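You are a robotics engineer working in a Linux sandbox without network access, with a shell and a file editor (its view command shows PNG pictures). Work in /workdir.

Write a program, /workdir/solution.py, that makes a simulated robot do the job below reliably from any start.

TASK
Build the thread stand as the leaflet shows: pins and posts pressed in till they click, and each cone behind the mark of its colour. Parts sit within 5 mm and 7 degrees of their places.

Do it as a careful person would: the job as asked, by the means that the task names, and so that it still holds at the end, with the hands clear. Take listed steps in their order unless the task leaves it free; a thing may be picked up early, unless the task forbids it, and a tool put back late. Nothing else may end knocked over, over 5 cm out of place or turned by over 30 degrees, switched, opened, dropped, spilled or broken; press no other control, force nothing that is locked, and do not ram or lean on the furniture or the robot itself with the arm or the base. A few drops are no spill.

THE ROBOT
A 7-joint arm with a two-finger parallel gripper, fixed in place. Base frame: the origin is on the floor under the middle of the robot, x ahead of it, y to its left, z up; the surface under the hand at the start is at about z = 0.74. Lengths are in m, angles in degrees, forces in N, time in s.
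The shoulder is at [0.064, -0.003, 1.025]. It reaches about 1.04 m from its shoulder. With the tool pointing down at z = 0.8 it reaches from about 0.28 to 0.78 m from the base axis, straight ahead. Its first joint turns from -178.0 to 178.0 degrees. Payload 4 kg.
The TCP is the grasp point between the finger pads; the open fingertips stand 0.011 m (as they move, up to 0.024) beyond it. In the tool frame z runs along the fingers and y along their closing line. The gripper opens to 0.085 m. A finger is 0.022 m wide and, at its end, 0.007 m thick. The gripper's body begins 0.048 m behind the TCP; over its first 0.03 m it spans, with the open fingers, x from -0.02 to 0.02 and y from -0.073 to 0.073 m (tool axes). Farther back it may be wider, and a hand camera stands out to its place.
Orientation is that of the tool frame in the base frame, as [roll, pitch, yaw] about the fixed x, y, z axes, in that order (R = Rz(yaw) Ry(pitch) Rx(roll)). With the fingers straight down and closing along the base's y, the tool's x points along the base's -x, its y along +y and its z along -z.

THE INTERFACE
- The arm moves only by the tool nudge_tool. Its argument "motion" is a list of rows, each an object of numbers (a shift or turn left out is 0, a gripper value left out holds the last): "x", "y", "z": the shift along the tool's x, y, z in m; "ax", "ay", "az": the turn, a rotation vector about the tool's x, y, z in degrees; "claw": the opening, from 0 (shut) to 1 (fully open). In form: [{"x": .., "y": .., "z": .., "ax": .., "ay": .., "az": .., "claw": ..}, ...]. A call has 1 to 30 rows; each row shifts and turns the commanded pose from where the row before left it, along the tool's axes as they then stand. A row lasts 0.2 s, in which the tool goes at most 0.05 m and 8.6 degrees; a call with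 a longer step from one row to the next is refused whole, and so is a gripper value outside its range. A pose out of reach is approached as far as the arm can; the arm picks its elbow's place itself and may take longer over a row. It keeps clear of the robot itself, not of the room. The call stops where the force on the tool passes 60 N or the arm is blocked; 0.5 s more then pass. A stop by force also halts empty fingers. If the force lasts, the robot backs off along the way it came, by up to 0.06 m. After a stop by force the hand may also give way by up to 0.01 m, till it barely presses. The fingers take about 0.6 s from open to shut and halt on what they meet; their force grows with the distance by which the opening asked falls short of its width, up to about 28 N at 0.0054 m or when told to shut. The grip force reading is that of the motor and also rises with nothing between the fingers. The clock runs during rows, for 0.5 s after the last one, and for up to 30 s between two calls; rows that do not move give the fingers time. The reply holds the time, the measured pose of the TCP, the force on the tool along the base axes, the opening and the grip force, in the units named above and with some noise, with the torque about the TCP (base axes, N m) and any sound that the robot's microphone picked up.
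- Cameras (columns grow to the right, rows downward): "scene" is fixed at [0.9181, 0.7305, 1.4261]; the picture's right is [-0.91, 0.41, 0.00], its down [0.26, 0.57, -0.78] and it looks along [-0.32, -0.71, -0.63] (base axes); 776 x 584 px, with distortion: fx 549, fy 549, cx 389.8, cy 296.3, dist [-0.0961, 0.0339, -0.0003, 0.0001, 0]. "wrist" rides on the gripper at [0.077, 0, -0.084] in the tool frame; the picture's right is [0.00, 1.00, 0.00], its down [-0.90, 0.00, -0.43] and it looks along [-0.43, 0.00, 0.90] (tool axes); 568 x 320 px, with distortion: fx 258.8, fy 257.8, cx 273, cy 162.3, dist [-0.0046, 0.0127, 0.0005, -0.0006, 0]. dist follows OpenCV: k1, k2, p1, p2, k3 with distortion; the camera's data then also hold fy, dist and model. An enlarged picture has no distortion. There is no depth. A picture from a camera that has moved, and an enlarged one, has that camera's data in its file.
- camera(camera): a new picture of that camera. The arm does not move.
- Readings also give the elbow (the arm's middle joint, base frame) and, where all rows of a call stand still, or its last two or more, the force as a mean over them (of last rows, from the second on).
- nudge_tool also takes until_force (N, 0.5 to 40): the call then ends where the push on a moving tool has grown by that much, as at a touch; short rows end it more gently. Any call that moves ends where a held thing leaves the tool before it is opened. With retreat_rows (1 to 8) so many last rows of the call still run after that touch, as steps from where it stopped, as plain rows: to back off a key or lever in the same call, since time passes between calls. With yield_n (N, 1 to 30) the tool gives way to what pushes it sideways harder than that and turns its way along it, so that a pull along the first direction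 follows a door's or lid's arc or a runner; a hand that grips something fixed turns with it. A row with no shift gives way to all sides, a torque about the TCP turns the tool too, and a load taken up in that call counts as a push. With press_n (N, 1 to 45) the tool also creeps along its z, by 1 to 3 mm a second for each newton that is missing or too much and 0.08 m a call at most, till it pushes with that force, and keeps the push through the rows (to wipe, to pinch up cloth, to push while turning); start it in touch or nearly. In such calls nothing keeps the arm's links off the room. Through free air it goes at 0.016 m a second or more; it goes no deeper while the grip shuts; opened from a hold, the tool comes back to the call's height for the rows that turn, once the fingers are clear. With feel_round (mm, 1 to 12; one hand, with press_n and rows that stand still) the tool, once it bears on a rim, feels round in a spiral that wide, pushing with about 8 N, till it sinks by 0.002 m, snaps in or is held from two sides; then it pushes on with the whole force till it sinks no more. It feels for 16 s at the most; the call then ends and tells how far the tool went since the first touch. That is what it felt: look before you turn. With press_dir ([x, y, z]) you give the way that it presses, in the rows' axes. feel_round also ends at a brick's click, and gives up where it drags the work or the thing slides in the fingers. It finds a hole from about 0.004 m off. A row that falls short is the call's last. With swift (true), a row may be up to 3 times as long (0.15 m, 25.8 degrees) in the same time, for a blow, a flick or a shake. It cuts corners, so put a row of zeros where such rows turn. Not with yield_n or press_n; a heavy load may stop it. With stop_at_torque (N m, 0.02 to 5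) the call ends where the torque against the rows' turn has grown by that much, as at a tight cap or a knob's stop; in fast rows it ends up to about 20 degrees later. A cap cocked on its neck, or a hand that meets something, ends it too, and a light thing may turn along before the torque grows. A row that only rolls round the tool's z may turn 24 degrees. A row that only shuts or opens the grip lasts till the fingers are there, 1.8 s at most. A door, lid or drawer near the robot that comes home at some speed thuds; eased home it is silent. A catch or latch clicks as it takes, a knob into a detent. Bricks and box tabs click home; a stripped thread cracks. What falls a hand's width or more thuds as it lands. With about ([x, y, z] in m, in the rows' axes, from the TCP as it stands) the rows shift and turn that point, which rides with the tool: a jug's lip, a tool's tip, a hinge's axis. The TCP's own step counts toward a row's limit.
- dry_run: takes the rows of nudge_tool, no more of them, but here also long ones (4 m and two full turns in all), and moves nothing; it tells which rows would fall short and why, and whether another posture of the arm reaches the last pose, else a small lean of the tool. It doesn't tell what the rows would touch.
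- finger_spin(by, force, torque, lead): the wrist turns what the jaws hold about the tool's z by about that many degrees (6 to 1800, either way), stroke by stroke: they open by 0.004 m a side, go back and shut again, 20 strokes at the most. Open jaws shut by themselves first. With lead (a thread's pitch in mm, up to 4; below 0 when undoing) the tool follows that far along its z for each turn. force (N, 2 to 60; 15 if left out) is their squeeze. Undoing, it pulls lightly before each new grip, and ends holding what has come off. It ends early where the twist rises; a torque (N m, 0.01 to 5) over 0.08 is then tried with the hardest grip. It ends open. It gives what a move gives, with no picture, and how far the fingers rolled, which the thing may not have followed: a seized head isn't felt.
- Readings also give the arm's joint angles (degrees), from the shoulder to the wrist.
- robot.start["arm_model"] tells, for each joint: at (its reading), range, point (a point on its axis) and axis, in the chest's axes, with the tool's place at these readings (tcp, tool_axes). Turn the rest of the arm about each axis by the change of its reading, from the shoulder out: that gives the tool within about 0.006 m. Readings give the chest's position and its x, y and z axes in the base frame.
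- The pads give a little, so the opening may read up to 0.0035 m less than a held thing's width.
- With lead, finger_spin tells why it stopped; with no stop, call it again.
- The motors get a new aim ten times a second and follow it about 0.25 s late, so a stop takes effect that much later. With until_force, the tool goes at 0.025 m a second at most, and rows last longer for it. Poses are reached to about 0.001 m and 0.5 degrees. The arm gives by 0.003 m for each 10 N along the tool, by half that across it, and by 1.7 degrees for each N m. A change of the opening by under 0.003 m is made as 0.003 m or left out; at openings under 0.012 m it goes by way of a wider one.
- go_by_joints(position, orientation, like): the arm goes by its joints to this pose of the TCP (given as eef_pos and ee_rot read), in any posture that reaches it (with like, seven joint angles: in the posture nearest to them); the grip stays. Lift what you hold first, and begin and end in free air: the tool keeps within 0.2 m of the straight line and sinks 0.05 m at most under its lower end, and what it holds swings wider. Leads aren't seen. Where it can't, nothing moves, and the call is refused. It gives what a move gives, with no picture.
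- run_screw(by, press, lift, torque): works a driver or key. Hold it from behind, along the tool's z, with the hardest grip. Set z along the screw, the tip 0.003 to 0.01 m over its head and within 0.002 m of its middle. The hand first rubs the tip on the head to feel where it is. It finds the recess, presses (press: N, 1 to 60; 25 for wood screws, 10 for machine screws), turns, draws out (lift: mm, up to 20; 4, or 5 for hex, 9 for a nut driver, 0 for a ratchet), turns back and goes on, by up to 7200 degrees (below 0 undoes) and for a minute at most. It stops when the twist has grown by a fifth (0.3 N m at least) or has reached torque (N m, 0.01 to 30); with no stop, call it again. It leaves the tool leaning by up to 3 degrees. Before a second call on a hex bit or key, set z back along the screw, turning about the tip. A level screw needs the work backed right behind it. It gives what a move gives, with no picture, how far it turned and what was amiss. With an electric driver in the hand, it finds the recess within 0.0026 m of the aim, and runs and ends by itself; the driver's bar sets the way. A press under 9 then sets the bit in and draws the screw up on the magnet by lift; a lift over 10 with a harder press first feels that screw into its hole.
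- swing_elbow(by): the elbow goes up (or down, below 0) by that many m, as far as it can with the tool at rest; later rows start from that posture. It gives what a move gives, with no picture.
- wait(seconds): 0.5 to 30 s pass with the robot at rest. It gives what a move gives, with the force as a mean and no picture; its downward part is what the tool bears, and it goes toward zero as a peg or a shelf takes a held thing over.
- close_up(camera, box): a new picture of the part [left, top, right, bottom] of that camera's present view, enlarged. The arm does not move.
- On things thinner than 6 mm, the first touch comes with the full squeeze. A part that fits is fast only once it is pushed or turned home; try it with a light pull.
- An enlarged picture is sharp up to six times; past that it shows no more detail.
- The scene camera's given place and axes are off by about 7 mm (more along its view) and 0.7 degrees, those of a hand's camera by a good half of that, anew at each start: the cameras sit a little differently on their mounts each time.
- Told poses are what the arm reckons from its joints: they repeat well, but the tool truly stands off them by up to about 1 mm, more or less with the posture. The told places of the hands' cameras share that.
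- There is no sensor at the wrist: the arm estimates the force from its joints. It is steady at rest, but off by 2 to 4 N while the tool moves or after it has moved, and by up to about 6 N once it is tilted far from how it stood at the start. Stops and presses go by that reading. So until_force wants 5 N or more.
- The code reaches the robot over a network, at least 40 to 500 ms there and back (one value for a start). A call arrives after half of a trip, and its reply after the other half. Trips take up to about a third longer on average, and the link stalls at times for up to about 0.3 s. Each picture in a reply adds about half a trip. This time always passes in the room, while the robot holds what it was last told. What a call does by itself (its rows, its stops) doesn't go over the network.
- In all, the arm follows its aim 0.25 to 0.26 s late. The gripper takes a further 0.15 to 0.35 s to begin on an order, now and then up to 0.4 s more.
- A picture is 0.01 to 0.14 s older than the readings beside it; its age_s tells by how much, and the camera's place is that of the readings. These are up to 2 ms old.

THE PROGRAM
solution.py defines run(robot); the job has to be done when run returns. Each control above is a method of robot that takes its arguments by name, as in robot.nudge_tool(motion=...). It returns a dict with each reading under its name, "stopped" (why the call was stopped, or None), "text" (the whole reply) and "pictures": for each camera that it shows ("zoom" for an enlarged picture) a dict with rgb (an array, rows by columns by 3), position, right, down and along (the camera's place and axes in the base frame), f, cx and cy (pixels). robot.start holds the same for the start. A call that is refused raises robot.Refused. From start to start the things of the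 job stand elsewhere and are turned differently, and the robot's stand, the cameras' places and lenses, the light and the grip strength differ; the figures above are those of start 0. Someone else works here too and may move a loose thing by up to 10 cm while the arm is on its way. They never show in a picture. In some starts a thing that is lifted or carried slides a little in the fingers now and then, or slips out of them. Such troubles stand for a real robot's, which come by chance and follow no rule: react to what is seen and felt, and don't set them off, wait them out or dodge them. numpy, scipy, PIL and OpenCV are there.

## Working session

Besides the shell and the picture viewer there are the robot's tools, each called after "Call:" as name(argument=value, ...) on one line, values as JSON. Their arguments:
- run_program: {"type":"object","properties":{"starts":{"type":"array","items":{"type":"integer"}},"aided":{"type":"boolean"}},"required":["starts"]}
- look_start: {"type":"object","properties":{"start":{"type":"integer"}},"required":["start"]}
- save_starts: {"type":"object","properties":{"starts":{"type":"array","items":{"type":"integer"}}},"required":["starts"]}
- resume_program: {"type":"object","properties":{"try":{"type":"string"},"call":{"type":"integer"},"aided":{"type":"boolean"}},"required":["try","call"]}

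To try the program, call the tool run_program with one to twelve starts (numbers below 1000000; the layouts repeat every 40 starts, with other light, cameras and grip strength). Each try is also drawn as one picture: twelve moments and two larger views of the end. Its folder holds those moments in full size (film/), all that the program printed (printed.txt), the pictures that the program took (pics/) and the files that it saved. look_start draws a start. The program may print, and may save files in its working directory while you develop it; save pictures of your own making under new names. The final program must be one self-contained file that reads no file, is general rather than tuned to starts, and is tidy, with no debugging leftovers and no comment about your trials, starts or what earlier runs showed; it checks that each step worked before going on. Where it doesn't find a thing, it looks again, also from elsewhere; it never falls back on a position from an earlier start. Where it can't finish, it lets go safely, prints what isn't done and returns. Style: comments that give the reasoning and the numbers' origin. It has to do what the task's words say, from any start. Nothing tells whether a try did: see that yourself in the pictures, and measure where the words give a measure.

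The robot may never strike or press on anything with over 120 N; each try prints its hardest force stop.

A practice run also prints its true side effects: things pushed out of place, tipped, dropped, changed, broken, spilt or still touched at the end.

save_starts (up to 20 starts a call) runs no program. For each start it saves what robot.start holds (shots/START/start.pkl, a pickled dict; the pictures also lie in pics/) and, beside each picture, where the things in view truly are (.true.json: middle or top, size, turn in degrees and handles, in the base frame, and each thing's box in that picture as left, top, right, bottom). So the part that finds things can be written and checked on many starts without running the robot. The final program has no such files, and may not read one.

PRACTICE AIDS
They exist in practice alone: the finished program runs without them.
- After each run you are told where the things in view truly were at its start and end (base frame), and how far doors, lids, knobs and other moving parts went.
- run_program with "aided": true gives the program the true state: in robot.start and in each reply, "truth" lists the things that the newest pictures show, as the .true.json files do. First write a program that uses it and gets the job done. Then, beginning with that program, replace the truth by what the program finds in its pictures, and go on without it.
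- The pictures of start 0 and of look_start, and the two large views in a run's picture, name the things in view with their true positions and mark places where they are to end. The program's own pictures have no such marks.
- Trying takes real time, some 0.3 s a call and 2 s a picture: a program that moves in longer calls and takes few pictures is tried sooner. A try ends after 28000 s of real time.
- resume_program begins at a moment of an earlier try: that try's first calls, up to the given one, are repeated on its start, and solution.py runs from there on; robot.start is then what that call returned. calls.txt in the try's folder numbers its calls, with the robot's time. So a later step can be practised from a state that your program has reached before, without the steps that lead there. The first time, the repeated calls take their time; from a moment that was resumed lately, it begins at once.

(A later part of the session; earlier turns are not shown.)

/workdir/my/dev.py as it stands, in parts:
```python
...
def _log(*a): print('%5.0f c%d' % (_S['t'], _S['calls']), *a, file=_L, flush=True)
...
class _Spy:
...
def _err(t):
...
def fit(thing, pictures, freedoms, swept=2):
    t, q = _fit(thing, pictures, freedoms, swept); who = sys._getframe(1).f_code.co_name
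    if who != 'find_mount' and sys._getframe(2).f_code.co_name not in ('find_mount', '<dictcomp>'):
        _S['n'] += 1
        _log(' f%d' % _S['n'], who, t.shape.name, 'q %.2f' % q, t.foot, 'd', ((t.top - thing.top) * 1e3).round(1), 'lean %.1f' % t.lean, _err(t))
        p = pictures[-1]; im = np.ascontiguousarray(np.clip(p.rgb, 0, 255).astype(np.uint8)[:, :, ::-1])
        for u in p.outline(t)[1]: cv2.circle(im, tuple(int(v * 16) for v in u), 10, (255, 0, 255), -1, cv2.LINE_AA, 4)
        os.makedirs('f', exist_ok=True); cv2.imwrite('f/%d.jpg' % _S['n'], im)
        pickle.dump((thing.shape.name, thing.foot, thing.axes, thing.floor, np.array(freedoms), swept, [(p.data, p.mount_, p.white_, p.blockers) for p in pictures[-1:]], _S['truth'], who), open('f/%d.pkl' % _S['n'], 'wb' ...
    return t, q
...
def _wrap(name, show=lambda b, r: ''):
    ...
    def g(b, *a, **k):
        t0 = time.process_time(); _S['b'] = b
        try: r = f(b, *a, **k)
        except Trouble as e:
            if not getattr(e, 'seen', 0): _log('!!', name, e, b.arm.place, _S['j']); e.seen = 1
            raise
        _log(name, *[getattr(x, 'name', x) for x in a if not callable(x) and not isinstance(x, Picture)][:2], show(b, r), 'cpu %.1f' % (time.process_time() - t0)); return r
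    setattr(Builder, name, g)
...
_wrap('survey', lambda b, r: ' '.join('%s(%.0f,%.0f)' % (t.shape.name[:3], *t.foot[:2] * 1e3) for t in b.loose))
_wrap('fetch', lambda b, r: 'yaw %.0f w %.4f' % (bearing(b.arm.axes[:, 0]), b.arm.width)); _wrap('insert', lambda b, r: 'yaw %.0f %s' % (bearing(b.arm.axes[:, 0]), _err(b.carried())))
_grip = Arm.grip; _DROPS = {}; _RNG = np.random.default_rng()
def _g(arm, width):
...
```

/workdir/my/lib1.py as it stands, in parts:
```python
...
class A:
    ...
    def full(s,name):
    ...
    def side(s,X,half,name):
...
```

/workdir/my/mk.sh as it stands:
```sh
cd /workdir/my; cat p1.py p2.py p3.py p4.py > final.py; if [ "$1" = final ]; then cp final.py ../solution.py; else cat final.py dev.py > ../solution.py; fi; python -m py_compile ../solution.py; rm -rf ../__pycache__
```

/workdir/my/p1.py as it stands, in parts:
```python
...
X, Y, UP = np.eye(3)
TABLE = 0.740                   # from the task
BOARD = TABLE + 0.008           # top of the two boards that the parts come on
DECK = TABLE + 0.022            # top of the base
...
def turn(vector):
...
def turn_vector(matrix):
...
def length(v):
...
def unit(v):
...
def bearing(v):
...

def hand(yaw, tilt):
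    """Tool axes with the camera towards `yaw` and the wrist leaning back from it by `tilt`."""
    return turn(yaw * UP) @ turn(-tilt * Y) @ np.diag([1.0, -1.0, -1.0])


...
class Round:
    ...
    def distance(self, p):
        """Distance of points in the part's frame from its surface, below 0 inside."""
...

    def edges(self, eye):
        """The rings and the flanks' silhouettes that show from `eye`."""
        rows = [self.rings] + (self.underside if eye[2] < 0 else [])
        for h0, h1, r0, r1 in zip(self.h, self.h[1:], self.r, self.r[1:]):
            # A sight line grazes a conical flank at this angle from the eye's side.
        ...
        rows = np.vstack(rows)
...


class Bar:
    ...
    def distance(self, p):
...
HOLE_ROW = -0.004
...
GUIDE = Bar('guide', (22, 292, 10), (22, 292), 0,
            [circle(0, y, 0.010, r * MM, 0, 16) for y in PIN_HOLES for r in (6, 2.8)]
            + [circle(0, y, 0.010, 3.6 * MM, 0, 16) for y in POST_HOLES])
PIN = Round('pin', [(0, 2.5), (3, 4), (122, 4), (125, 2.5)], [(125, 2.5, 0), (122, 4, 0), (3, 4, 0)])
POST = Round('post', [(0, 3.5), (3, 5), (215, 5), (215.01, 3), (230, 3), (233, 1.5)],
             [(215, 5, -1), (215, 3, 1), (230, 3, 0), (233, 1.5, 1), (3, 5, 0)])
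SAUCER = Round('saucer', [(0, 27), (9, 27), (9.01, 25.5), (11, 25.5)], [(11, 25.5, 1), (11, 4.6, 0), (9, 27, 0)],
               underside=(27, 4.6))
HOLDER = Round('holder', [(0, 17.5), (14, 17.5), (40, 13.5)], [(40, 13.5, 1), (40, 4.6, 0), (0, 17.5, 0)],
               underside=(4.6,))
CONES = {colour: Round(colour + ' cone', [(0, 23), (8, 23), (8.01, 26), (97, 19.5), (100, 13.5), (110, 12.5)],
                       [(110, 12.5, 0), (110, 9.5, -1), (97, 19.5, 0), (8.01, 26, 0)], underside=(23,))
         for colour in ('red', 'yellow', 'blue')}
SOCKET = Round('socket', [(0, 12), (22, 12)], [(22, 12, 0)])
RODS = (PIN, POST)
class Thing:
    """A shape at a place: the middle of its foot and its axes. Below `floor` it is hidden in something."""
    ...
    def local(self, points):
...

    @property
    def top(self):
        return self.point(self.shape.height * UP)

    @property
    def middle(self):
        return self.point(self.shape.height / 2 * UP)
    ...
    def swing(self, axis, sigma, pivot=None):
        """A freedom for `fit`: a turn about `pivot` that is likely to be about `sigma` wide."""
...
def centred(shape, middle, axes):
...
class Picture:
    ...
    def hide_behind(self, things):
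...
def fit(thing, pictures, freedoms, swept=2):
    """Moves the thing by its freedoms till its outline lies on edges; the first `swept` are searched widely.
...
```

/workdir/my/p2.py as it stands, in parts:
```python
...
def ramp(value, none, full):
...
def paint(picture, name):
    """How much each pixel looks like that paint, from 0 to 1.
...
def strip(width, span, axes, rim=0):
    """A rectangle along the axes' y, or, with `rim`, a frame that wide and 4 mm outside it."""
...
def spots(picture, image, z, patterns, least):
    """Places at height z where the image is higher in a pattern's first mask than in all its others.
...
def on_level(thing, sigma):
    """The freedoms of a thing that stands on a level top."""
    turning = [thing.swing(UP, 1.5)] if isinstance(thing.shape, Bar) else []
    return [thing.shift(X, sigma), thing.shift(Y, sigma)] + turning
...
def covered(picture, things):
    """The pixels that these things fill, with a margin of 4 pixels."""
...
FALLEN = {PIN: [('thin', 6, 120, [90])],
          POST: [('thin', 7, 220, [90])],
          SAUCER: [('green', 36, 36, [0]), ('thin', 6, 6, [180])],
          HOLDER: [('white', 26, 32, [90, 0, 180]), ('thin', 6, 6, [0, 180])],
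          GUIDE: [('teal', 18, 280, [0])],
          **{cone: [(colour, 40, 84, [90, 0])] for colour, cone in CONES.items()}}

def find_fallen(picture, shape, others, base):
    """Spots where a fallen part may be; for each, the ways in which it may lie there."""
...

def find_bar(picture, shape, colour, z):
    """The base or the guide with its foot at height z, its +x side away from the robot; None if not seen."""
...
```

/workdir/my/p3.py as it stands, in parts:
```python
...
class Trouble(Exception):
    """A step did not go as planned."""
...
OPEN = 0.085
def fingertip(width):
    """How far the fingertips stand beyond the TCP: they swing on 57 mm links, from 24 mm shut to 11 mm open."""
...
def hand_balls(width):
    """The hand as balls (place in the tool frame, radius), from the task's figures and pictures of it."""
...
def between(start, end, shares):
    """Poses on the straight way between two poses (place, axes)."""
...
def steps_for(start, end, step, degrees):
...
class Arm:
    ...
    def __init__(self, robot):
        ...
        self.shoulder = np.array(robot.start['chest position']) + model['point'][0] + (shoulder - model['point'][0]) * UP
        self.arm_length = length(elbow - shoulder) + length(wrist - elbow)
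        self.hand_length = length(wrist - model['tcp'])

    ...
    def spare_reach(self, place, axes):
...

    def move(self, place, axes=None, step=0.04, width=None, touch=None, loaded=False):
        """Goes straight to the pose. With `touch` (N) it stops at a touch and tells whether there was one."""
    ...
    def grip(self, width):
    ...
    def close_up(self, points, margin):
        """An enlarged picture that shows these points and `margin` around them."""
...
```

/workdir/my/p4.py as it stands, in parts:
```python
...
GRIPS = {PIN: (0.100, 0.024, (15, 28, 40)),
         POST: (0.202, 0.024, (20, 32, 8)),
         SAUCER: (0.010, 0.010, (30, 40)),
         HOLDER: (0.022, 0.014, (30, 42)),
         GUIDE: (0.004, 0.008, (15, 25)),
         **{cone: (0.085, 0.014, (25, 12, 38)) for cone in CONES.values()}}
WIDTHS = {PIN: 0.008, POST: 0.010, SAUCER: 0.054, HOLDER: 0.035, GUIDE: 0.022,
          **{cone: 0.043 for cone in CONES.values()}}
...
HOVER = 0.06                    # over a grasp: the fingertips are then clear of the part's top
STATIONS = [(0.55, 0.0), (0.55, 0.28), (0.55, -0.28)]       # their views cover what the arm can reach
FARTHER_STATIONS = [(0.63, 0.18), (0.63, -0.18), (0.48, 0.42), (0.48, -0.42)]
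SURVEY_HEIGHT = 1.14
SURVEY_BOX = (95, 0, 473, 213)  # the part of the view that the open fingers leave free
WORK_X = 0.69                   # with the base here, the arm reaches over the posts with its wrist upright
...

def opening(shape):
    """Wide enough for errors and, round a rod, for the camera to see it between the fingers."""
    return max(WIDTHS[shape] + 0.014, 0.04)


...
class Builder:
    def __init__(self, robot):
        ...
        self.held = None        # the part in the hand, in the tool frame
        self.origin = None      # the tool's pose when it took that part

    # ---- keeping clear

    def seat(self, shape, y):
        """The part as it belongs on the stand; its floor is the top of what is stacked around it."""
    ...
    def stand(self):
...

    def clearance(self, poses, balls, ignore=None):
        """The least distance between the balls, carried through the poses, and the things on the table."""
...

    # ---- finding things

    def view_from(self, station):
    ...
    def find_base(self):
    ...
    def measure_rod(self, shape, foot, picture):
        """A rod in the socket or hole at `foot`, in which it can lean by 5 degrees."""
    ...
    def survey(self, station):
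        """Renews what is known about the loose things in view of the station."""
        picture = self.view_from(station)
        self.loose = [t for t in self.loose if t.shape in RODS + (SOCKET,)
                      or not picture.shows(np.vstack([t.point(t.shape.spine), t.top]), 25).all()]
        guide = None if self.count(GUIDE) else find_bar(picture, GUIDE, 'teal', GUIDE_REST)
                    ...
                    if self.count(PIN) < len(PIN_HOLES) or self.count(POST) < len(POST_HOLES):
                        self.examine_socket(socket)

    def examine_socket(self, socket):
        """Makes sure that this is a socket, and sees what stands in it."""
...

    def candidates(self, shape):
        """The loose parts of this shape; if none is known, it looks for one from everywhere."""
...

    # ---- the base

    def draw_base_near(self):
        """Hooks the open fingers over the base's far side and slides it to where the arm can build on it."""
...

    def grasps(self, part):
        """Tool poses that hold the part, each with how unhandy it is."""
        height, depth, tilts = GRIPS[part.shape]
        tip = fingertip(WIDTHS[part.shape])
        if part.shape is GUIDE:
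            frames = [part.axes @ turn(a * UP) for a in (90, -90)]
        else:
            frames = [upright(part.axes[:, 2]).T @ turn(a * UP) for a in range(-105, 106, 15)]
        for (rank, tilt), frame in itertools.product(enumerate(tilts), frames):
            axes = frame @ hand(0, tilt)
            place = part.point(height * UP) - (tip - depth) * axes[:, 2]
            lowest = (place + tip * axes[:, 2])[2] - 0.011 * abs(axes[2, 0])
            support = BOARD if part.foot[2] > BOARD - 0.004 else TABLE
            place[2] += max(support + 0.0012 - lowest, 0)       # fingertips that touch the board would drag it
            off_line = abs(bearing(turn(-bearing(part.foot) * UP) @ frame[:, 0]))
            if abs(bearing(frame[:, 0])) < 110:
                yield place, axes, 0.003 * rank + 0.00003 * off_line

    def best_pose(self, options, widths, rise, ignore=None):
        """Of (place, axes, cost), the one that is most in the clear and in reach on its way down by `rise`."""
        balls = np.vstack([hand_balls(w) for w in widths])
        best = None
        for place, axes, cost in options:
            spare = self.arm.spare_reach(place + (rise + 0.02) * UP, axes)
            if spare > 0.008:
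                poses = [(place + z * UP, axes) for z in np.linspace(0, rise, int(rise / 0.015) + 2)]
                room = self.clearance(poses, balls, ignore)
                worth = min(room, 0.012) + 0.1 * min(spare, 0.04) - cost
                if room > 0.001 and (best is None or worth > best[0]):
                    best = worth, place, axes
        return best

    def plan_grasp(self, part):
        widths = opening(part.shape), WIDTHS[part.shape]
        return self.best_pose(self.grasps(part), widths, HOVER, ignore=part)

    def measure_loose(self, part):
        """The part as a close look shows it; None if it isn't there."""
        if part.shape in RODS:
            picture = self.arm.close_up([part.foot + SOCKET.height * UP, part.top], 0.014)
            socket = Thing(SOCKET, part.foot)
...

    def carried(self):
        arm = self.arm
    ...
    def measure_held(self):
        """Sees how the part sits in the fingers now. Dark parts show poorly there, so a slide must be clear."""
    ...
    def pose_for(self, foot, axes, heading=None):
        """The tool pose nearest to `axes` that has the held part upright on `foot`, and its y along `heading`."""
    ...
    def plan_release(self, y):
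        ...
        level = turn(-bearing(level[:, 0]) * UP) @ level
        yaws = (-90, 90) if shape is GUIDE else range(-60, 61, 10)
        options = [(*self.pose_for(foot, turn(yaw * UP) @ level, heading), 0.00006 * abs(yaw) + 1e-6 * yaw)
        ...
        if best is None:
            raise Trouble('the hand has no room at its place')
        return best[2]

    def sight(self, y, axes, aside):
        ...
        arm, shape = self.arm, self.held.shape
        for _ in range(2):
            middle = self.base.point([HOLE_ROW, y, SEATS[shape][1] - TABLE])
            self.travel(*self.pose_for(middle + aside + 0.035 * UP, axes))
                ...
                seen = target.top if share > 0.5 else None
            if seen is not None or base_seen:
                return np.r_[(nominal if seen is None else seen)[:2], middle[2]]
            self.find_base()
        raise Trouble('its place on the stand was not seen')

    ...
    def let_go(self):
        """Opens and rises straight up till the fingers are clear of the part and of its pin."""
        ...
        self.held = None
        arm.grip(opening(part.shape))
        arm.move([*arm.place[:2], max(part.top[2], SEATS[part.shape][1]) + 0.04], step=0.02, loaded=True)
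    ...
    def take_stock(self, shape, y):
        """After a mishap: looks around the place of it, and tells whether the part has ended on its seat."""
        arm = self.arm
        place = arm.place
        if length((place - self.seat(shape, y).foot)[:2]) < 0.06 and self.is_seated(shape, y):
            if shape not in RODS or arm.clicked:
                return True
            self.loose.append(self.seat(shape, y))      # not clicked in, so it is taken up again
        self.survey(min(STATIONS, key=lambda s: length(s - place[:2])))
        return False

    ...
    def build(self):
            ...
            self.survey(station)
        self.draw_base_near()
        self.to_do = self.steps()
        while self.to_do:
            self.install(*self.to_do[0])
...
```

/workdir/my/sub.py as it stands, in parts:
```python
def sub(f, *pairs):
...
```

View /workdir/my/a.png

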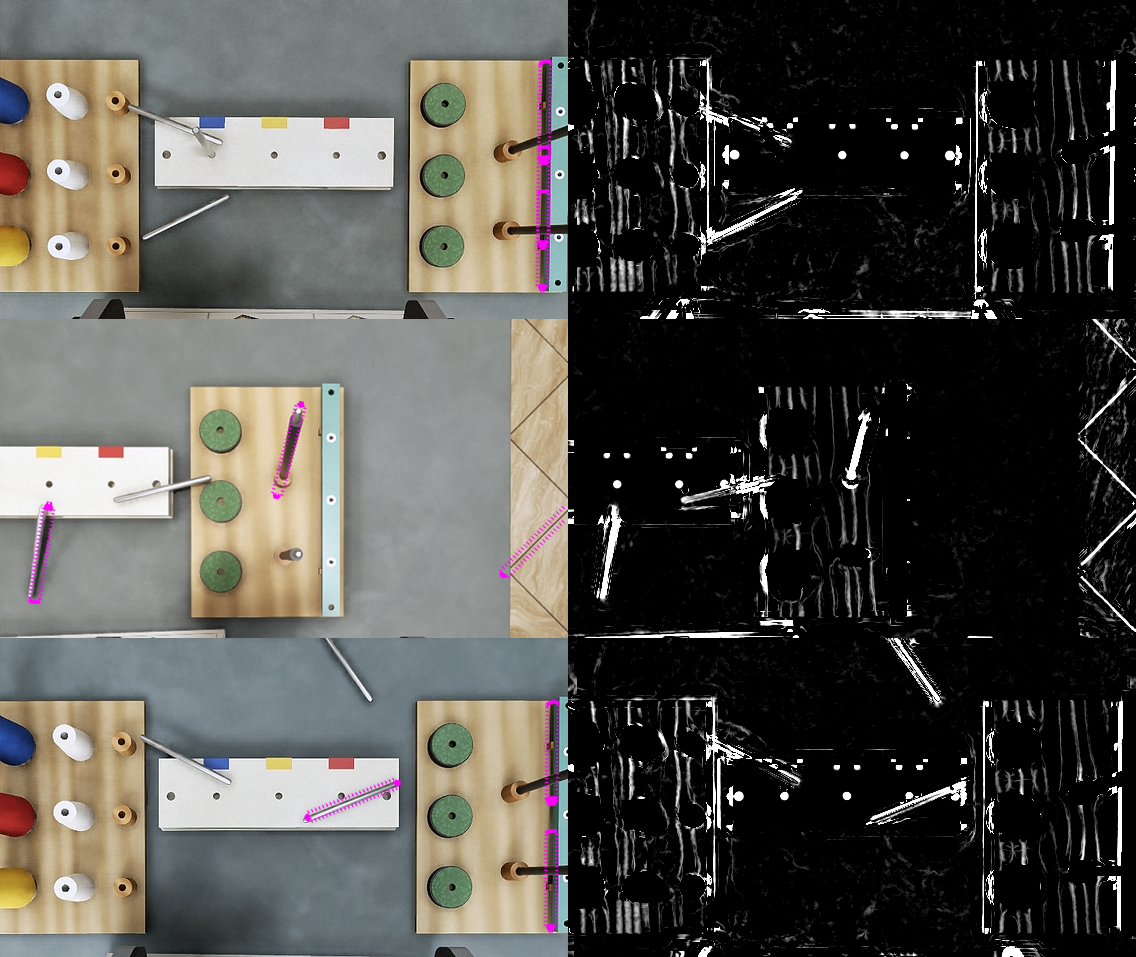

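```bash
cd /workdir/my; python - <<'E'
from sub import *
sub('p1.py',('''def hand(yaw, tilt):''','''def wrapped(angle):
    return (angle + 180) % 360 - 180


def yaw_of(axes):
    """The yaw of tool axes, as `hand` takes it."""
    return wrapped(bearing(axes[:, 1]) + 90)


def hand(yaw, tilt):'''),
("""    def edges(self, eye):
        rows = self.shape.edges(self.local(eye))""","""    @property
    def lying(self):
        return 45 < self.lean < 135

    def edges(self, eye):
        rows = self.shape.edges(self.local(eye))"""))
span('p2.py','def find_fallen(','def find_bar(','''def changes(picture, before):
    """How much each pixel has changed since an earlier picture from the same place, from 0 to 1."""
    now, then = (cv2.GaussianBlur(p.log, (0, 0), 0.8) for p in (picture, before))
    now = now - np.median(now - then, (0, 1))
    near = np.ones((3, 3))          # the arm comes back to about a pixel
    excess = np.maximum(now - cv2.dilate(then, near), cv2.erode(then, near) - now).max(2)
    return cv2.dilate(ramp(excess, 0.04, 0.12), np.ones((5, 5)))


def find_fallen(picture, before, shape, others):
    """New patches that may be a fallen part of this shape; for each, the ways in which it may lie there."""
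    new = changes(picture, before) * ~covered(picture, others)
    for colour, width, span, leans in FALLEN[shape]:
        headings = [turn(a * UP) for a in range(-90, 90, 1 + 300 // span)]     # 3 mm apart at the ends
        patterns = [[strip(width, span, axes), strip(width, span, axes, rim=5)] for axes in headings]
        ways = range(0, 360, 45 if shape is HOLDER else 180)
        for place, which, _ in spots(picture, paint(picture, colour) * new, TABLE + 0.02, patterns, 0.25)[:3]:
            yield [centred(shape, place, headings[which] @ turn(way * UP) @ turn(lean * X))
                   for lean in leans for way in (ways if lean == 90 else [0])]


def measure_fallen(guess, pictures):
    """The pose near a rough guess that fits the pictures, and its share.

    The first picture, from above, gives the place and the heading; the others then give height and slope.
    """
    sight = unit(guess.middle - pictures[0].eye)
    across = unit(np.cross(sight, guess.axes[:, 2 if guess.lying else 1]))
    along = np.cross(sight, across)
    spin = np.degrees(0.003 / length(guess.balls()[:, :3] - guess.middle).max())
    part, _ = fit(guess, pictures[:1], [guess.shift(across, 0.004), guess.shift(along, 0.006),
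                                        guess.swing(sight, spin, guess.middle)], swept=3)
    for wide in (1, 0.3):
        slopes = [part.swing(axis, 8 * wide, part.middle) for axis in (across, along)]
        part, share = fit(part, pictures, [part.shift(sight, 0.012 * wide), *slopes, part.shift(across, 0.002),
                                           part.shift(along, 0.002), part.swing(sight, spin, part.middle)], swept=3)
    return part, share


''')
sub('p3.py',
("""        self.arm_length = length(elbow - shoulder) + length(wrist - elbow)
""","""        self.upper_arm, self.forearm = length(elbow - shoulder), length(wrist - elbow)
        self.arm_length = self.upper_arm + self.forearm
"""),
("""    def move(self, place""",'''    def forearm_balls(self, place, axes):
        """The forearm as balls, from the wrist on, with the elbow straight up."""
        wrist = place - self.hand_length * axes[:, 2]
        span, back = length(self.shoulder - wrist), unit(self.shoulder - wrist)
        cosine = np.clip((span ** 2 + self.forearm ** 2 - self.upper_arm ** 2) / (2 * span * self.forearm), -1, 1)
        towards = cosine * back + np.sqrt(1 - cosine ** 2) * unit(UP - back[2] * back)
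        return np.c_[wrist + np.outer([0.08, 0.14, 0.2], towards), np.full(3, 0.05)]

    def joints_allow(self, place, axes):
        """The wrist bends by 117 degrees and rolls by 175 at most; some of both is kept in hand."""
        near, _, far = self.forearm_balls(place, axes)[:, :3]
        return (unit(near - far) @ axes[:, 2] > np.cos(np.radians(105))
                and abs(wrapped(yaw_of(axes) - bearing(place))) < 140)

    def move(self, place'''))

sub('p4.py',
("""WIDTHS = {""","""# Fallen parts are taken near their middles. Held at 45 degrees, they can be stood up in one quarter turn.
FALLEN_GRIPS = {PIN: (0.068, 0.085, 0.05, 0.1), POST: (0.12, 0.15, 0.09, 0.18), SAUCER: (0.005,), HOLDER: (0.017,),
                **{cone: (0.072,) for cone in CONES.values()}}
OTHER_TILTS = (-45, -37, -53, 45, 55, 15, 0, -90, 90, -70, 70, -110, 110, -135, 135)
MOST_LEAN = 56                  # beyond this the gripper's body meets the table
REGRASP = 0.1                   # the cost of a grasp for each time that the part has to be put down again
WIDTHS = {"""),
('''def opening(shape):
    """Wide enough for errors and, round a rod, for the camera to see it between the fingers."""
    return max(WIDTHS[shape] + 0.014, 0.04)
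''','''def opening(shape, lying=False):
    """Wide enough for errors and, round a standing rod, for the camera to see it between the fingers."""
    return max(WIDTHS[shape] + 0.014, 0 if lying else 0.04)


def fingertips(place, axes, shape):
    """The corners of both fingertips, from just open to shut on the shape."""
    ys = WIDTHS[shape] / 2 + np.array([0, 0.007, 0.014])
    return place + np.array(list(itertools.product((-0.011, 0.011), [*ys, *-ys], [fingertip(WIDTHS[shape])]))) @ axes.T
'''),
("""        self.origin = None      # the tool's pose when it took that part
""","""        self.origin = None      # the tool's pose when it took that part
        self.views = {}         # for each station, its picture before the building began
        self.failed = []        # tool poses at which a grasp has failed
"""))
span('p4.py','    def clearance(','    # ---- finding things','''    def gaps(self, poses, balls, ignore=None):
        """How near the balls, carried through the poses, come to each thing around and to the table."""
        balls = np.vstack([np.c_[place + balls[:, :3] @ axes.T, balls[:, 3]] for place, axes in poses]
                          + [self.arm.forearm_balls(*pose) for pose in poses])
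        places, radii = balls[:, :3], balls[:, 3]
        things = [t for t in self.loose + self.stand() + [self.base, self.leaflet] if t not in (None, ignore)]
        ground = np.where(radii < 0.0075, TABLE, BOARD)     # only fingers and parts go down beside the boards
        return np.array([(t.distance(places) - radii).min() for t in things] + [(places[:, 2] - radii - ground).min()])

    def travel(self, place, axes, width=None):
        """Up, over and down, as low as is clear. Nothing overhangs here, so rising is always safe."""
        arm = self.arm
        place, start = np.array(place, float), (arm.place, arm.axes)
        balls = np.vstack([hand_balls(arm.width), hand_balls(width or arm.width)])
        if self.held:
            part = self.held.balls()
            balls = np.vstack([balls, part, part - [*(arm.axes[2] * 0.015), 0]])     # it may slide down a little
        half = (yaw_of(axes) - yaw_of(arm.axes)) / 2        # the wrist rolls through the front, never the back
        _, halfway = between((place, turn(half * UP) @ arm.axes), (place, turn(-half * UP) @ axes), [0.5])[0]
        for margin, inwards in itertools.product((0.018, 0.01, 0.003), (0, 0.06, 0.12)):
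            for z in np.arange(min(start[0][2], place[2]), 1.25, 0.015):
                up = np.r_[start[0][:2], max(z, start[0][2])], start[1]
                over = np.r_[place[:2], max(z, place[2])], axes
                middle = (up[0] + over[0]) / 2 - inwards * X, halfway
                way = [up, middle, over] if inwards or abs(half) > 60 else [up, over]
                poses = [p for a, b in zip(way, way[1:])
                         for p in between(a, b, np.linspace(0, 1, steps_for(a, b, 0.015, 5) + 1))]
                if min(arm.spare_reach(*pose) for pose in poses) < 0.003:
                    break
                if self.gaps(poses, balls).min() > margin:
                    for pose in way + [(place, axes)]:
                        if pose is over or steps_for(arm.aim, pose, 0.002, 1) > 1:
                            arm.move(*pose, width=None if pose is up else width)
                    return
        raise Trouble('there is no clear way')

    def best_pose(self, options, widths, rise, ignore=None, wanted=lambda place, axes: True):
        """Of (place, axes, cost), the best one, counting as costs also what it lacks of 12 mm of room from each
        thing on its way down by `rise`, and a tenth of what it lacks of 40 mm of reach. None if none will do."""
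        balls = np.vstack([hand_balls(w) for w in widths])
        best = None
        for place, axes, cost in sorted(options, key=lambda option: option[2]):
            spare = self.arm.spare_reach(place + (rise + 0.02) * UP, axes)
            cost += 0.1 * max(0.04 - spare, 0)
            if spare < 0.008 or not self.arm.joints_allow(place, axes) or best and cost >= best[2]:
                continue
            gaps = self.gaps([(place + z * UP, axes) for z in np.linspace(0, rise, int(rise / 0.015) + 2)], balls, ignore)
            cost += np.maximum(0.012 - gaps[:-1], 0).sum()
            if gaps.min() > 0.001 and not (best and cost >= best[2]) and wanted(place, axes):
                best = place, axes, cost
        return best

''')
sub('p4.py',
("""                        self.examine_socket(socket)
""","""                        self.examine_socket(socket)
        return picture
"""),
('''        """Renews what is known about the loose things in view of the station."""''','''        """Renews what is known about the things that stand in view of the station; gives its picture."""'''),
("self.loose = [t for t in self.loose if t.shape in RODS + (SOCKET,)\n","self.loose = [t for t in self.loose if t.shape in RODS + (SOCKET,) or t.lean > 3\n"))
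span('p4.py','    def candidates(','    # ---- the base','''    def examine(self, guesses):
        """Looks at a spot from above and from both sides; gives the part that is there, in any pose, or None."""
        arm, spot, axes = self.arm, guesses[0].middle, hand(0, 25)
        pictures = []
        for offset in ((-0.04, 0), (-0.15, 0.17), (-0.15, -0.17)):
            place = np.array([max(spot[0] + offset[0], 0.46), spot[1] + offset[1], EXAMINE_HEIGHT])
            while arm.spare_reach(place, axes) < 0.03:
                place[:2] *= 0.98
            self.travel(place, axes, OPEN)
            picture = arm.close_up(np.vstack([g.balls()[:, :3] for g in guesses]), 0.025)
            pictures.append(picture.hide_behind(self.loose + self.stand()))
            if len(pictures) == 1:
                guesses = sorted(((measure_fallen(g, pictures)[1], k, g) for k, g in enumerate(guesses)), reverse=True)
                guesses = [g for share, _, g in guesses[:4] if share > 0.4]
                if not guesses:
                    return None
        part, share = max((measure_fallen(guess, pictures) for guess in guesses), key=lambda result: result[1])
        known = any(t.shape is part.shape and length(t.middle - part.middle) < 0.015 for t in self.loose + self.stand())
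        return part if share > 0.55 and part.lowest > TABLE - 0.006 and not known else None

    def look_for(self, shape):
        """Searches for a part that is missing, first from the nearest station; gives it, or None."""
        known = [t.foot for t in self.loose if t.shape is shape]
        for station in sorted(STATIONS, key=lambda s: length(s - self.arm.place[:2])) + FARTHER_STATIONS:
            picture = self.survey(station)
            fresh = [t for t in self.loose if t.shape is shape and all(length(t.foot - k) > 0.006 for k in known)]
            if fresh and shape in RODS:
                return fresh[0]
            self.loose = [t for t in self.loose if t not in fresh]
            fallen = (find_fallen(picture, self.views[station], shape, self.loose + self.stand())
                      if station in self.views else [])
            for guesses in itertools.chain([[t] for t in fresh], fallen):
                part = self.examine(guesses)
                if part:
                    self.loose.append(part)
                    return part
        return None

    def choose(self, shape):
        """The part to take next: one that has gone astray, as it may lie in the way, else the handiest."""
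        parts = [t for t in self.loose if t.shape is shape]
        stray = self.look_for(shape) if len(parts) < sum(s is shape for s, _ in self.to_do) else None
        if stray and self.plan_grasp(stray):
            return stray
        plans = [(self.plan_grasp(t), t) for t in self.loose if t.shape is shape]
        if not any(plan for plan, _ in plans):
            raise Trouble('the hand cannot get at one' if plans else 'none was found')
        return min((p for p in plans if p[0]), key=lambda p: p[0][2])[1]

''')
span('p4.py','    def grasps(','    def carried(','''    def grasps(self, part):
        """Tool poses that hold the part, each with how unhandy it is."""
        shape, axis = part.shape, part.axes[:, 2]
        height, depth, handy = GRIPS[shape]
        tilts, frames = handy + OTHER_TILTS, [part.axes @ turn(a * UP) for a in range(0, 360, 15)]
        points = [height * UP]
        if shape is GUIDE:
            tilts, frames = handy + (0, 35), [part.axes @ turn(a * UP) for a in (90, -90)]
            points = [[0, y, height] for y in (0, 0.025, -0.025, 0.05, -0.05)]
        elif part.lean > 45:
            tilts, depth, points = OTHER_TILTS, 0.014, [h * UP for h in FALLEN_GRIPS[shape]]
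        if part.lying:
            frames = [np.c_[np.cross(side, axis), side, axis] for side in np.outer((1, -1), unit(np.cross(UP, axis)))]
        support = BOARD if part.lowest > BOARD - 0.005 else TABLE
        for (rank, tilt), (k, point), frame in itertools.product(enumerate(tilts), enumerate(part.point(points)), frames):
            axes = frame @ hand(0, tilt)
            if axes[2, 2] > -np.cos(np.radians(MOST_LEAN)):
                continue
            place = point - (fingertip(WIDTHS[shape]) - depth) * axes[:, 2]
            tips = fingertips(place, axes, shape)
            ground = np.where(self.base.distance(tips * [1, 1, 0] + (DECK - 0.005) * UP) < 0.002, DECK, support)
            lift = max((ground + 0.0012 - tips[:, 2]).max(), 0)     # fingertips that touch a board would drag it
            if tips[:, 2].min() + lift > point[2] - min(depth - 0.006, 0.15 * WIDTHS[shape]):
                continue                                            # the pads would hardly reach its widest part
            place = place + lift * UP
            # Rods go in at any tilt at which they can be stood up; the other parts only at their own.
            regrasps = 2 if abs(tilt) > MOST_LEAN else int(shape not in RODS + (GUIDE,) and tilt not in handy)
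            failures = sum(length(place - p) < 0.012 and length(turn_vector(axes.T @ a)) < 20 for p, a in self.failed)
            yield place, axes, (REGRASP * regrasps + 0.003 * rank + 0.002 * k + 0.01 * failures
                                + 0.00003 * abs(wrapped(yaw_of(axes) - bearing(place))))

    def plan_grasp(self, part):
        widths = opening(part.shape, part.lying), WIDTHS[part.shape]
        return self.best_pose(self.grasps(part), widths, HOVER, ignore=part)

    def measure_loose(self, part):
        """The part as a close look shows it; None if it isn't there."""
        if part.shape in RODS and not part.lying:
            picture = self.arm.close_up([part.foot + SOCKET.height * UP, part.top], 0.014)
            socket = Thing(SOCKET, part.foot)
            socket, share = fit(socket, [picture], on_level(socket, 0.002))
            seen, share = self.measure_rod(part.shape, (socket if share > 0.45 else part).foot, picture)
            return seen if share > 0.55 else None
        picture = self.arm.close_up(part.balls()[:, :3], 0.015)
        freedoms = on_level(part, 0.004) + [part.shift(UP, 0.003), part.swing(X, 0.3), part.swing(Y, 0.3)]
        seen, share = fit(part, [picture], freedoms, swept=3 if part.lying else 2)
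        return seen if share > (0.5 if part.lying else 0.6) else None

    def approach(self, part):
        """Hovers over the part till two close looks agree on it; gives it as seen and the grasp for it."""
        grasp = self.plan_grasp(part)
        for look in range(5):
            if grasp is None:
                raise Trouble('the hand cannot get at it')
            place, axes, _ = grasp
            self.travel(place + HOVER * UP, axes, opening(part.shape, part.lying))
            seen = self.measure_loose(part)
            self.loose.remove(part)
            if seen is None:
                raise Trouble('it is no longer where it was')
            self.loose.append(seen)
            shift, part = length(seen.middle - part.middle), seen
            grasp = min(self.grasps(part), default=None,
                        key=lambda g: length(g[0] - place) + 0.002 * length(turn_vector(g[1].T @ axes)))
            if shift > 0.004 or grasp is None or length(grasp[0] - place) > 0.008:
                grasp = self.plan_grasp(part)       # it may now be near something else
            elif look:
                return part, grasp
        raise Trouble('it keeps moving')

    def take(self, part):
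        """Takes the part up; tells whether it can go on the stand in this grip."""
        arm, shape = self.arm, part.shape
        part, (place, axes, cost) = self.approach(part)
        self.loose.remove(part)
        self.failed.append((place, axes))
        fallen = part.lean > 6
        # What is under a fallen part isn't known, so there the fingertips go down till they feel it.
        if arm.move(place - 0.005 * fallen * UP, axes, step=0.007, touch=7):
            if arm.place[2] > place[2] + (0.009 if fallen else 0.004):
                raise Trouble('the fingers met something on the way down')
            arm.move(arm.place + (0.001 + fingertip(WIDTHS[shape]) - fingertip(arm.width)) * UP, loaded=True)
        arm.grip(0)
        if abs(arm.width - WIDTHS[shape]) > 0.0035:
            raise Trouble('the fingers did not close on it')
        self.failed.pop()
        arm.holding, self.origin = arm.width, (arm.place, arm.axes)
        # The pads centre the part between them and square it to themselves.
        middle, axes = arm.axes.T @ (part.middle - arm.place), arm.axes.T @ part.axes
        square = (Rotation.align_vectors(axes[:, [2]].T * [1, 0, 1], axes[:, [2]].T)[0]).as_matrix()
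        self.held = centred(shape, middle * [1, 0, 1], square @ axes)
        arm.move(arm.place + 0.035 * (UP if fallen else part.axes[:, 2]), step=0.01, loaded=True)
        if fallen:
            self.measure_held()
        return cost < REGRASP

    def put_down(self):
        """Sets the held part on the table beside the base, so that it can be taken in a better grip: upright
        if this grip allows that, else on its side. Gives it as it is left."""
        arm, held = self.arm, self.held
        upright_tilt = np.degrees(np.arctan2(held.axes[0, 2], -held.axes[2, 2]))
        standing = abs(upright_tilt) < MOST_LEAN + 2 and held.shape not in RODS
        tilt = upright_tilt if standing else min(wrapped(upright_tilt + np.array([90, -90])), key=abs)

        def left(place, axes):
            return Thing(held.shape, place + axes @ held.foot, axes @ held.axes)

        def handy(place, axes):
            part = left(place, axes)
            clear = all((t.distance(part.balls()[:, :3]) > 0.015).all()
                        for t in self.loose + self.stand() + [self.base, self.leaflet])
            grasp = clear and self.plan_grasp(part)
            return grasp and grasp[2] < REGRASP * (1 if standing or held.shape in RODS else 2)

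        options = []
        for x, y, yaw in itertools.product((-0.09, -0.11, 0.09), (0, 0.05, -0.05, 0.1, -0.1), range(-135, 136, 15)):
            axes = hand(yaw, tilt)
            part = left(0 * UP, axes)
            place = self.base.point([x, y, -part.lowest]) - part.middle * [1, 1, 0]
            options.append((place + 0.003 * UP, axes, 0.02 * abs(y) + 0.00002 * abs(yaw)))
        best = self.best_pose(options, (opening(held.shape, not standing), WIDTHS[held.shape]), HOVER, wanted=handy)
        if best is None:
            raise Trouble('there is no room to put it down')
        place, axes, _ = best
        self.travel(place + 0.04 * UP, axes)
        self.measure_held()
        if standing:
            place, axes = self.pose_for(left(place, axes).foot, axes)
        arm.move(place - 0.02 * UP, axes, step=0.007, touch=5)
        part = self.carried()
        self.let_go()
        part.foot[2] += TABLE - part.lowest
        self.loose.append(part)
        return part

    def fetch(self, shape):
        """Takes up a part of this shape in a grip in which it can go on the stand."""
        part = self.choose(shape)
        for _ in range(4):
            if self.take(part):
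                return
            part = self.put_down()
        raise Trouble('it could not be turned the right way up')

''')
sub('p4.py',
("yaws = (-90, 90) if shape is GUIDE else range(-60, 61, 10)","yaws = (-90, 90) if shape is GUIDE else range(-130, 131, 10)"),
("""            raise Trouble('the hand has no room at its place')
        return best[2]""","""            raise Trouble('the hand has no room at its place')
        return best[1]"""),
("""        for _ in range(2):
            middle = self.base.point([HOLE_ROW""","""        for again in (False, True):
            middle = self.base.point([HOLE_ROW"""),
("""            if seen is not None or base_seen:
                return np.r_[(nominal if seen is None else seen)[:2], middle[2]]
            self.find_base()
        raise Trouble('its place on the stand was not seen')""","""            if seen is not None or base_seen or again:
                return np.r_[(nominal if seen is None else seen)[:2], middle[2]]
            self.find_base()"""),
("arm.grip(opening(part.shape))","arm.grip(opening(part.shape, part.lying))"),
("""            self.loose.append(self.seat(shape, y))      # not clicked in, so it is taken up again
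        self.survey(min(STATIONS, key=lambda s: length(s - place[:2])))
""","""            self.loose.append(self.seat(shape, y))      # not clicked in, so it is taken up again
"""),
("""        \"\"\"After a mishap: looks around the place of it, and tells whether the part has ended on its seat.\"\"\"
        arm = self.arm
        place = arm.place
        if length((place - self.seat""","""        \"\"\"After a mishap: tells whether the part has ended on its seat.\"\"\"
        arm = self.arm
        if length((arm.place - self.seat"""),
("""        self.draw_base_near()
""","""        self.draw_base_near()
        self.views = {station: self.view_from(station) for station in (STATIONS[2], *STATIONS[:2])}
"""),
("SURVEY_BOX = (95","EXAMINE_HEIGHT = 1.06           # the fingertips are then over the posts and the leaflet\nSURVEY_BOX = (95"))
sub('p2.py',("turning = [thing.swing(UP, 1.5)] if isinstance(thing.shape, Bar) else []","turning = [thing.swing(UP, 1.5, thing.middle)] if isinstance(thing.shape, Bar) or thing.lying else []"))
sub('dev.py',
("if who != 'find_mount' and","if who not in ('find_mount', 'measure_fallen') and"),
("_wrap('fetch', lambda b, r: 'yaw %.0f w %.4f' % (bearing(b.arm.axes[:, 0]), b.arm.width));",
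"""_wrap('take', lambda b, r: '%s yaw %.0f t0 %.0f w %.4f %s' % (r, yaw_of(b.arm.axes), np.degrees(np.arctan2(b.held.axes[0, 2], -b.held.axes[2, 2])), b.arm.width, _S['j'])); _wrap('put_down', lambda b, r: (r.middle, round(r.lean), round(yaw_of(b.arm.axes)), _S['j'])); _wrap('look_for', lambda b, r: r and r.middle)
_ex = Builder.examine; _mf = measure_fallen
def measure_fallen(g, pictures):
    t, q = _mf(g, pictures); _S['ex'].append((q, t, pictures)); return t, q
def _examine(b, guesses):
    _S['ex'] = []; r = _ex(b, guesses); pictures = _S['ex'][-1][2]; _S['n'] += 1
    q, t, _ = max(_S['ex'][len(guesses):] or _S['ex'], key=lambda e: e[0])
    _log(' e%d' % _S['n'], 'examine', t.shape.name, bool(r), ' '.join('%.2f' % e[0] for e in _S['ex'][len(guesses):] or _S['ex']), len(pictures), t.middle, 'lean %.0f' % t.lean, _err(t))
    pickle.dump((t.shape.name, [(g.foot, g.axes) for g in guesses], [(p.data, p.mount_, p.white_, p.blockers) for p in pictures], _S['truth']), open('f/e%d.pkl' % _S['n'], 'wb'))
    return r
Builder.examine = _examine
"""),
("\n _wrap('insert'","\n_wrap('insert'"),
("if not callable(x) and not isinstance(x, Picture)","if not callable(x) and not isinstance(x, (Picture, Thing))"))
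E
sh mk.sh; python smoke.py 2>&1 | tail -3
cat > xp2.py <<'E'

_DROPS.update(pin=(2, 5), saucer=(2, 4), holder=(2, 4), cone=(1, 3), post=(1,), guide=(1,))
_inst = Builder.install
def _install(b, shape, y):
    try: _inst(b, shape, y)
    except Trouble as e:
        _log('XX', shape.name, e)
        if shape is PIN or b.held: raise
Builder.install = _install
E
cat xp2.py >> ../solution.py; python -m py_compile ../solution.py
```

```text
Stopped, because the base was not found. Not in place: everything.
```

Call:
run_program(starts=[136,137,138], aided=true)

```text
start 136: the program ran to its end; ended at 2489 s after 1367 calls; force stops 0; side effects: ts red was dropped, not set down; ts post1 was dropped, not set down; ts guide was dropped, not set down; picture: runs/021_start136/film.png
truly, at the start (base frame, m): thread stand base middle [0.75, -0.01, 0.751], turned 90.0 degrees; felted saucer middle [0.75, -0.225, 0.753], turned 90.0 degrees; cone holder middle [0.75, 0.247, 0.768], turned 90.0 degrees; red overlocker cone middle [0.66, 0.327, 0.803], turned 90.0 degrees; felted saucer middle [0.66, -0.225, 0.753], turned 90.0 degrees; cone holder middle [0.66, 0.247, 0.768], turned 90.0 degrees; yellow overlocker cone middle [0.57, 0.327, 0.803], turned 90.0 degrees; felted saucer middle [0.57, -0.225, 0.753], turned 90.0 degrees; cone holder middle [0.57, 0.247, 0.768], turned 90.0 degrees; blue overlocker cone middle [0.75, 0.327, 0.803], turned 90.0 degrees; thread guide middle [0.66, -0.365, 0.761], turned 180.0 degrees; spool pin middle [0.75, 0.187, 0.81], turned 90.0 degrees; spool pin middle [0.66, 0.187, 0.81], turned 90.0 degrees; spool pin middle [0.57, 0.187, 0.81], turned 90.0 degrees; tall post middle [0.69, -0.305, 0.864],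 turned 90.0 degrees; tall post middle [0.59, -0.305, 0.864], turned 90.0 degrees
truly, at the end (base frame, m): thread stand base middle [0.689, -0.01, 0.751], turned 90.0 degrees; felted saucer middle [0.686, 0.068, 0.767], turned 105.0 degrees; red overlocker cone middle [0.685, -0.087, 0.828], turned -84.0 degrees; felted saucer middle [0.685, -0.011, 0.767], turned 105.0 degrees; yellow overlocker cone middle [0.686, -0.011, 0.828], turned 50.0 degrees; felted saucer middle [0.685, -0.088, 0.767], turned 154.0 degrees; blue overlocker cone middle [0.685, 0.069, 0.828], turned 50.0 degrees; thread guide middle [0.665, 0.132, 0.9], turned -25.0 degrees; spool pin middle [0.685, -0.01, 0.811], turned 83.0 degrees; spool pin middle [0.685, 0.068, 0.811], turned 75.0 degrees; spool pin middle [0.685, -0.088, 0.811], turned 74.0 degrees; tall post middle [0.685, 0.125, 0.865], turned 120.0 degrees; tall post middle [0.639, 0.131, 0.751], turned 180.0 degrees; thread stand leaflet middle [0.391, -0.017, 0.873], turned 89.0 degrees
pin: it slipped out of the fingers
saucer: it slipped out of the fingers
saucer: it slipped out of the fingers
saucer: the fingers did not close on it
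holder: it slipped out of the fingers
holder: it slipped out of the fingers
red cone: it slipped out of the fingers
red cone: it slipped out of the fingers
post: it slipped out of the fingers
post: it is no longer where it was
post: the arm did not get there: it fell short
post: none was found
post: none was found
post: the arm did not get there: it fell short
post: none was found
post: the arm did not get there: it fell short
post: none was found
post: the arm did not get there: it fell short
guide: it slipped out of the fingers
guide: it is not on its seat
guide: none was found
guide: none was found
guide: none was found
guide: none was found
guide: the arm did not get there: it fell short
guide: none was found
The thread stand is built.

start 137: the program ran to its end; ended at 3799 s after 2056 calls; force stops 0; side effects: ts post1 was dropped, not set down; ts guide was dropped, not set down; ts red was dropped, not set down; ts blue was dropped, not set down; picture: runs/021_start137/film.png
truly, at the start (base frame, m): thread stand base middle [0.75, -0.01, 0.751], turned 90.0 degrees; felted saucer middle [0.75, -0.225, 0.753], turned 90.0 degrees; cone holder middle [0.75, 0.247, 0.768], turned 90.0 degrees; red overlocker cone middle [0.66, 0.327, 0.803], turned 90.0 degrees; felted saucer middle [0.66, -0.225, 0.753], turned 90.0 degrees; cone holder middle [0.66, 0.247, 0.768], turned 90.0 degrees; yellow overlocker cone middle [0.57, 0.327, 0.803], turned 90.0 degrees; felted saucer middle [0.57, -0.225, 0.753], turned 90.0 degrees; cone holder middle [0.57, 0.247, 0.768], turned 90.0 degrees; blue overlocker cone middle [0.75, 0.327, 0.803], turned 90.0 degrees; thread guide middle [0.66, -0.365, 0.761], turned 180.0 degrees; spool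 pin middle [0.75, 0.187, 0.81], turned 90.0 degrees; spool pin middle [0.66, 0.187, 0.81], turned 90.0 degrees; spool pin middle [0.57, 0.187, 0.81], turned 90.0 degrees; tall post middle [0.69, -0.305, 0.864], turned 90.0 degrees; tall post middle [0.59, -0.305, 0.864], turned 90.0 degrees
truly, at the end (base frame, m): thread stand base middle [0.688, -0.01, 0.751], turned 90.0 degrees; felted saucer middle [0.684, 0.067, 0.767], turned 106.0 degrees; red overlocker cone middle [0.651, 0.314, 0.771], turned -22.0 degrees; felted saucer middle [0.685, -0.01, 0.767], turned 150.0 degrees; cone holder middle [0.607, 0.087, 0.755], turned -13.0 degrees; yellow overlocker cone middle [0.685, -0.011, 0.828], turned 50.0 degrees; felted saucer middle [0.685, -0.088, 0.767], turned 141.0 degrees; blue overlocker cone middle [0.684, 0.067, 0.828], turned 50.0 degrees; thread guide middle [0.684, -0.008, 0.946], turned 90.0 degrees; spool pin middle [0.685, -0.011, 0.811], turned 71.0 degrees; spool pin middle [0.683, 0.067, 0.811], turned 75.0 degrees; spool pin middle [0.685, -0.088, 0.811], turned 75.0 degrees; tall post middle [0.684, 0.125, 0.865], turned 120.0 degrees; tall post middle [0.6, -0.123, 0.75], turned -169.0 degrees; thread stand leaflet middle [0.391, 0.058, 0.873], turned 89.0 degrees
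pin: it slipped out of the fingers
saucer: it slipped out of the fingers
saucer: it slipped out of the fingers
holder: it slipped out of the fingers
holder: the arm did not get there: it fell short
holder: the arm did not get there: it fell short
holder: none was found
holder: the arm did not get there: it fell short
holder: none was found
holder: the arm did not get there: it fell short
holder: none was found
holder: the arm did not get there: it fell short
red cone: it slipped out of the fingers
red cone: the hand cannot get at one
red cone: the hand cannot get at one
red cone: the hand cannot get at one
red cone: the hand cannot get at one
red cone: the hand cannot get at one
red cone: the hand cannot get at one
red cone: the hand cannot get at one
blue cone: it slipped out of the fingers
post: it slipped out of the fingers
post: the arm did not get there: it fell short
post: the arm did not get there: it fell short
post: the arm did not get there: it fell short
post: the arm did not get there: it fell short
post: the arm did not get there: it fell short
post: none was found
post: the arm did not get there: it fell short
post: the arm did not get there: it fell short
post: the arm did not get there: it fell short
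guide: it slipped out of the fingers
guide: it is not on its seat
guide: none was found
guide: none was found
guide: the arm did not get there: it fell short
guide: none was found
guide: none was found
guide: none was found
The thread stand is built.

start 138: the program ran to its end; ended at 261 s after 166 calls; force stops 0; side effects: none; picture: runs/021_start138/film.png
truly, at the start (base frame, m): thread stand base middle [0.75, -0.01, 0.751], turned 90.0 degrees; felted saucer middle [0.75, -0.225, 0.753], turned 90.0 degrees; cone holder middle [0.75, 0.247, 0.768], turned 90.0 degrees; red overlocker cone middle [0.66, 0.327, 0.803], turned 90.0 degrees; felted saucer middle [0.66, -0.225, 0.753], turned 90.0 degrees; cone holder middle [0.66, 0.247, 0.768], turned 90.0 degrees; yellow overlocker cone middle [0.57, 0.327, 0.803], turned 90.0 degrees; felted saucer middle [0.57, -0.225, 0.753], turned 90.0 degrees; cone holder middle [0.57, 0.247, 0.768], turned 90.0 degrees; blue overlocker cone middle [0.75, 0.327, 0.803], turned 90.0 degrees; thread guide middle [0.66, -0.365, 0.761], turned 180.0 degrees; spool pin middle [0.75, 0.187, 0.81], turned 90.0 degrees; spool pin middle [0.66, 0.187, 0.81], turned 90.0 degrees; spool pin middle [0.57, 0.187, 0.81], turned 90.0 degrees; tall post middle [0.69, -0.305, 0.864], turned 90.0 degrees; tall post middle [0.59, -0.305, 0.864], turned 90.0 degrees
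truly, at the end (base frame, m): thread stand base middle [0.689, -0.01, 0.751], turned 90.0 degrees; felted saucer middle [0.75, -0.225, 0.753], turned 90.0 degrees; cone holder middle [0.75, 0.247, 0.768], turned 90.0 degrees; red overlocker cone middle [0.66, 0.327, 0.803], turned 90.0 degrees; felted saucer middle [0.66, -0.225, 0.753], turned 90.0 degrees; cone holder middle [0.66, 0.247, 0.768], turned 90.0 degrees; yellow overlocker cone middle [0.57, 0.327, 0.803], turned 90.0 degrees; felted saucer middle [0.57, -0.225, 0.753], turned 90.0 degrees; cone holder middle [0.57, 0.247, 0.768], turned 90.0 degrees; blue overlocker cone middle [0.75, 0.327, 0.803], turned 90.0 degrees; thread guide middle [0.66, -0.365, 0.761], turned 180.0 degrees; spool pin middle [0.68, 0.009, 0.766], turned 160.0 degrees; spool pin middle [0.686, 0.068, 0.811], turned 75.0 degrees; spool pin middle [0.685, -0.01, 0.811], turned 75.0 degrees; tall post middle [0.69, -0.305, 0.864], turned 90.0 degrees; tall post middle [0.59, -0.305, 0.864], turned 90.0 degrees
pin: it slipped out of the fingers
pin: the hand cannot get at one
pin: the hand cannot get at one
pin: the hand cannot get at one
pin: the hand cannot get at one
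pin: the hand cannot get at one
pin: the hand cannot get at one
pin: the hand cannot get at one
pin: the hand cannot get at one
Stopped, because the pin could not be put in place. Not in place: pin, saucer, saucer, saucer, holder, holder, holder, red cone, yellow cone, blue cone, post, post, guide.
```

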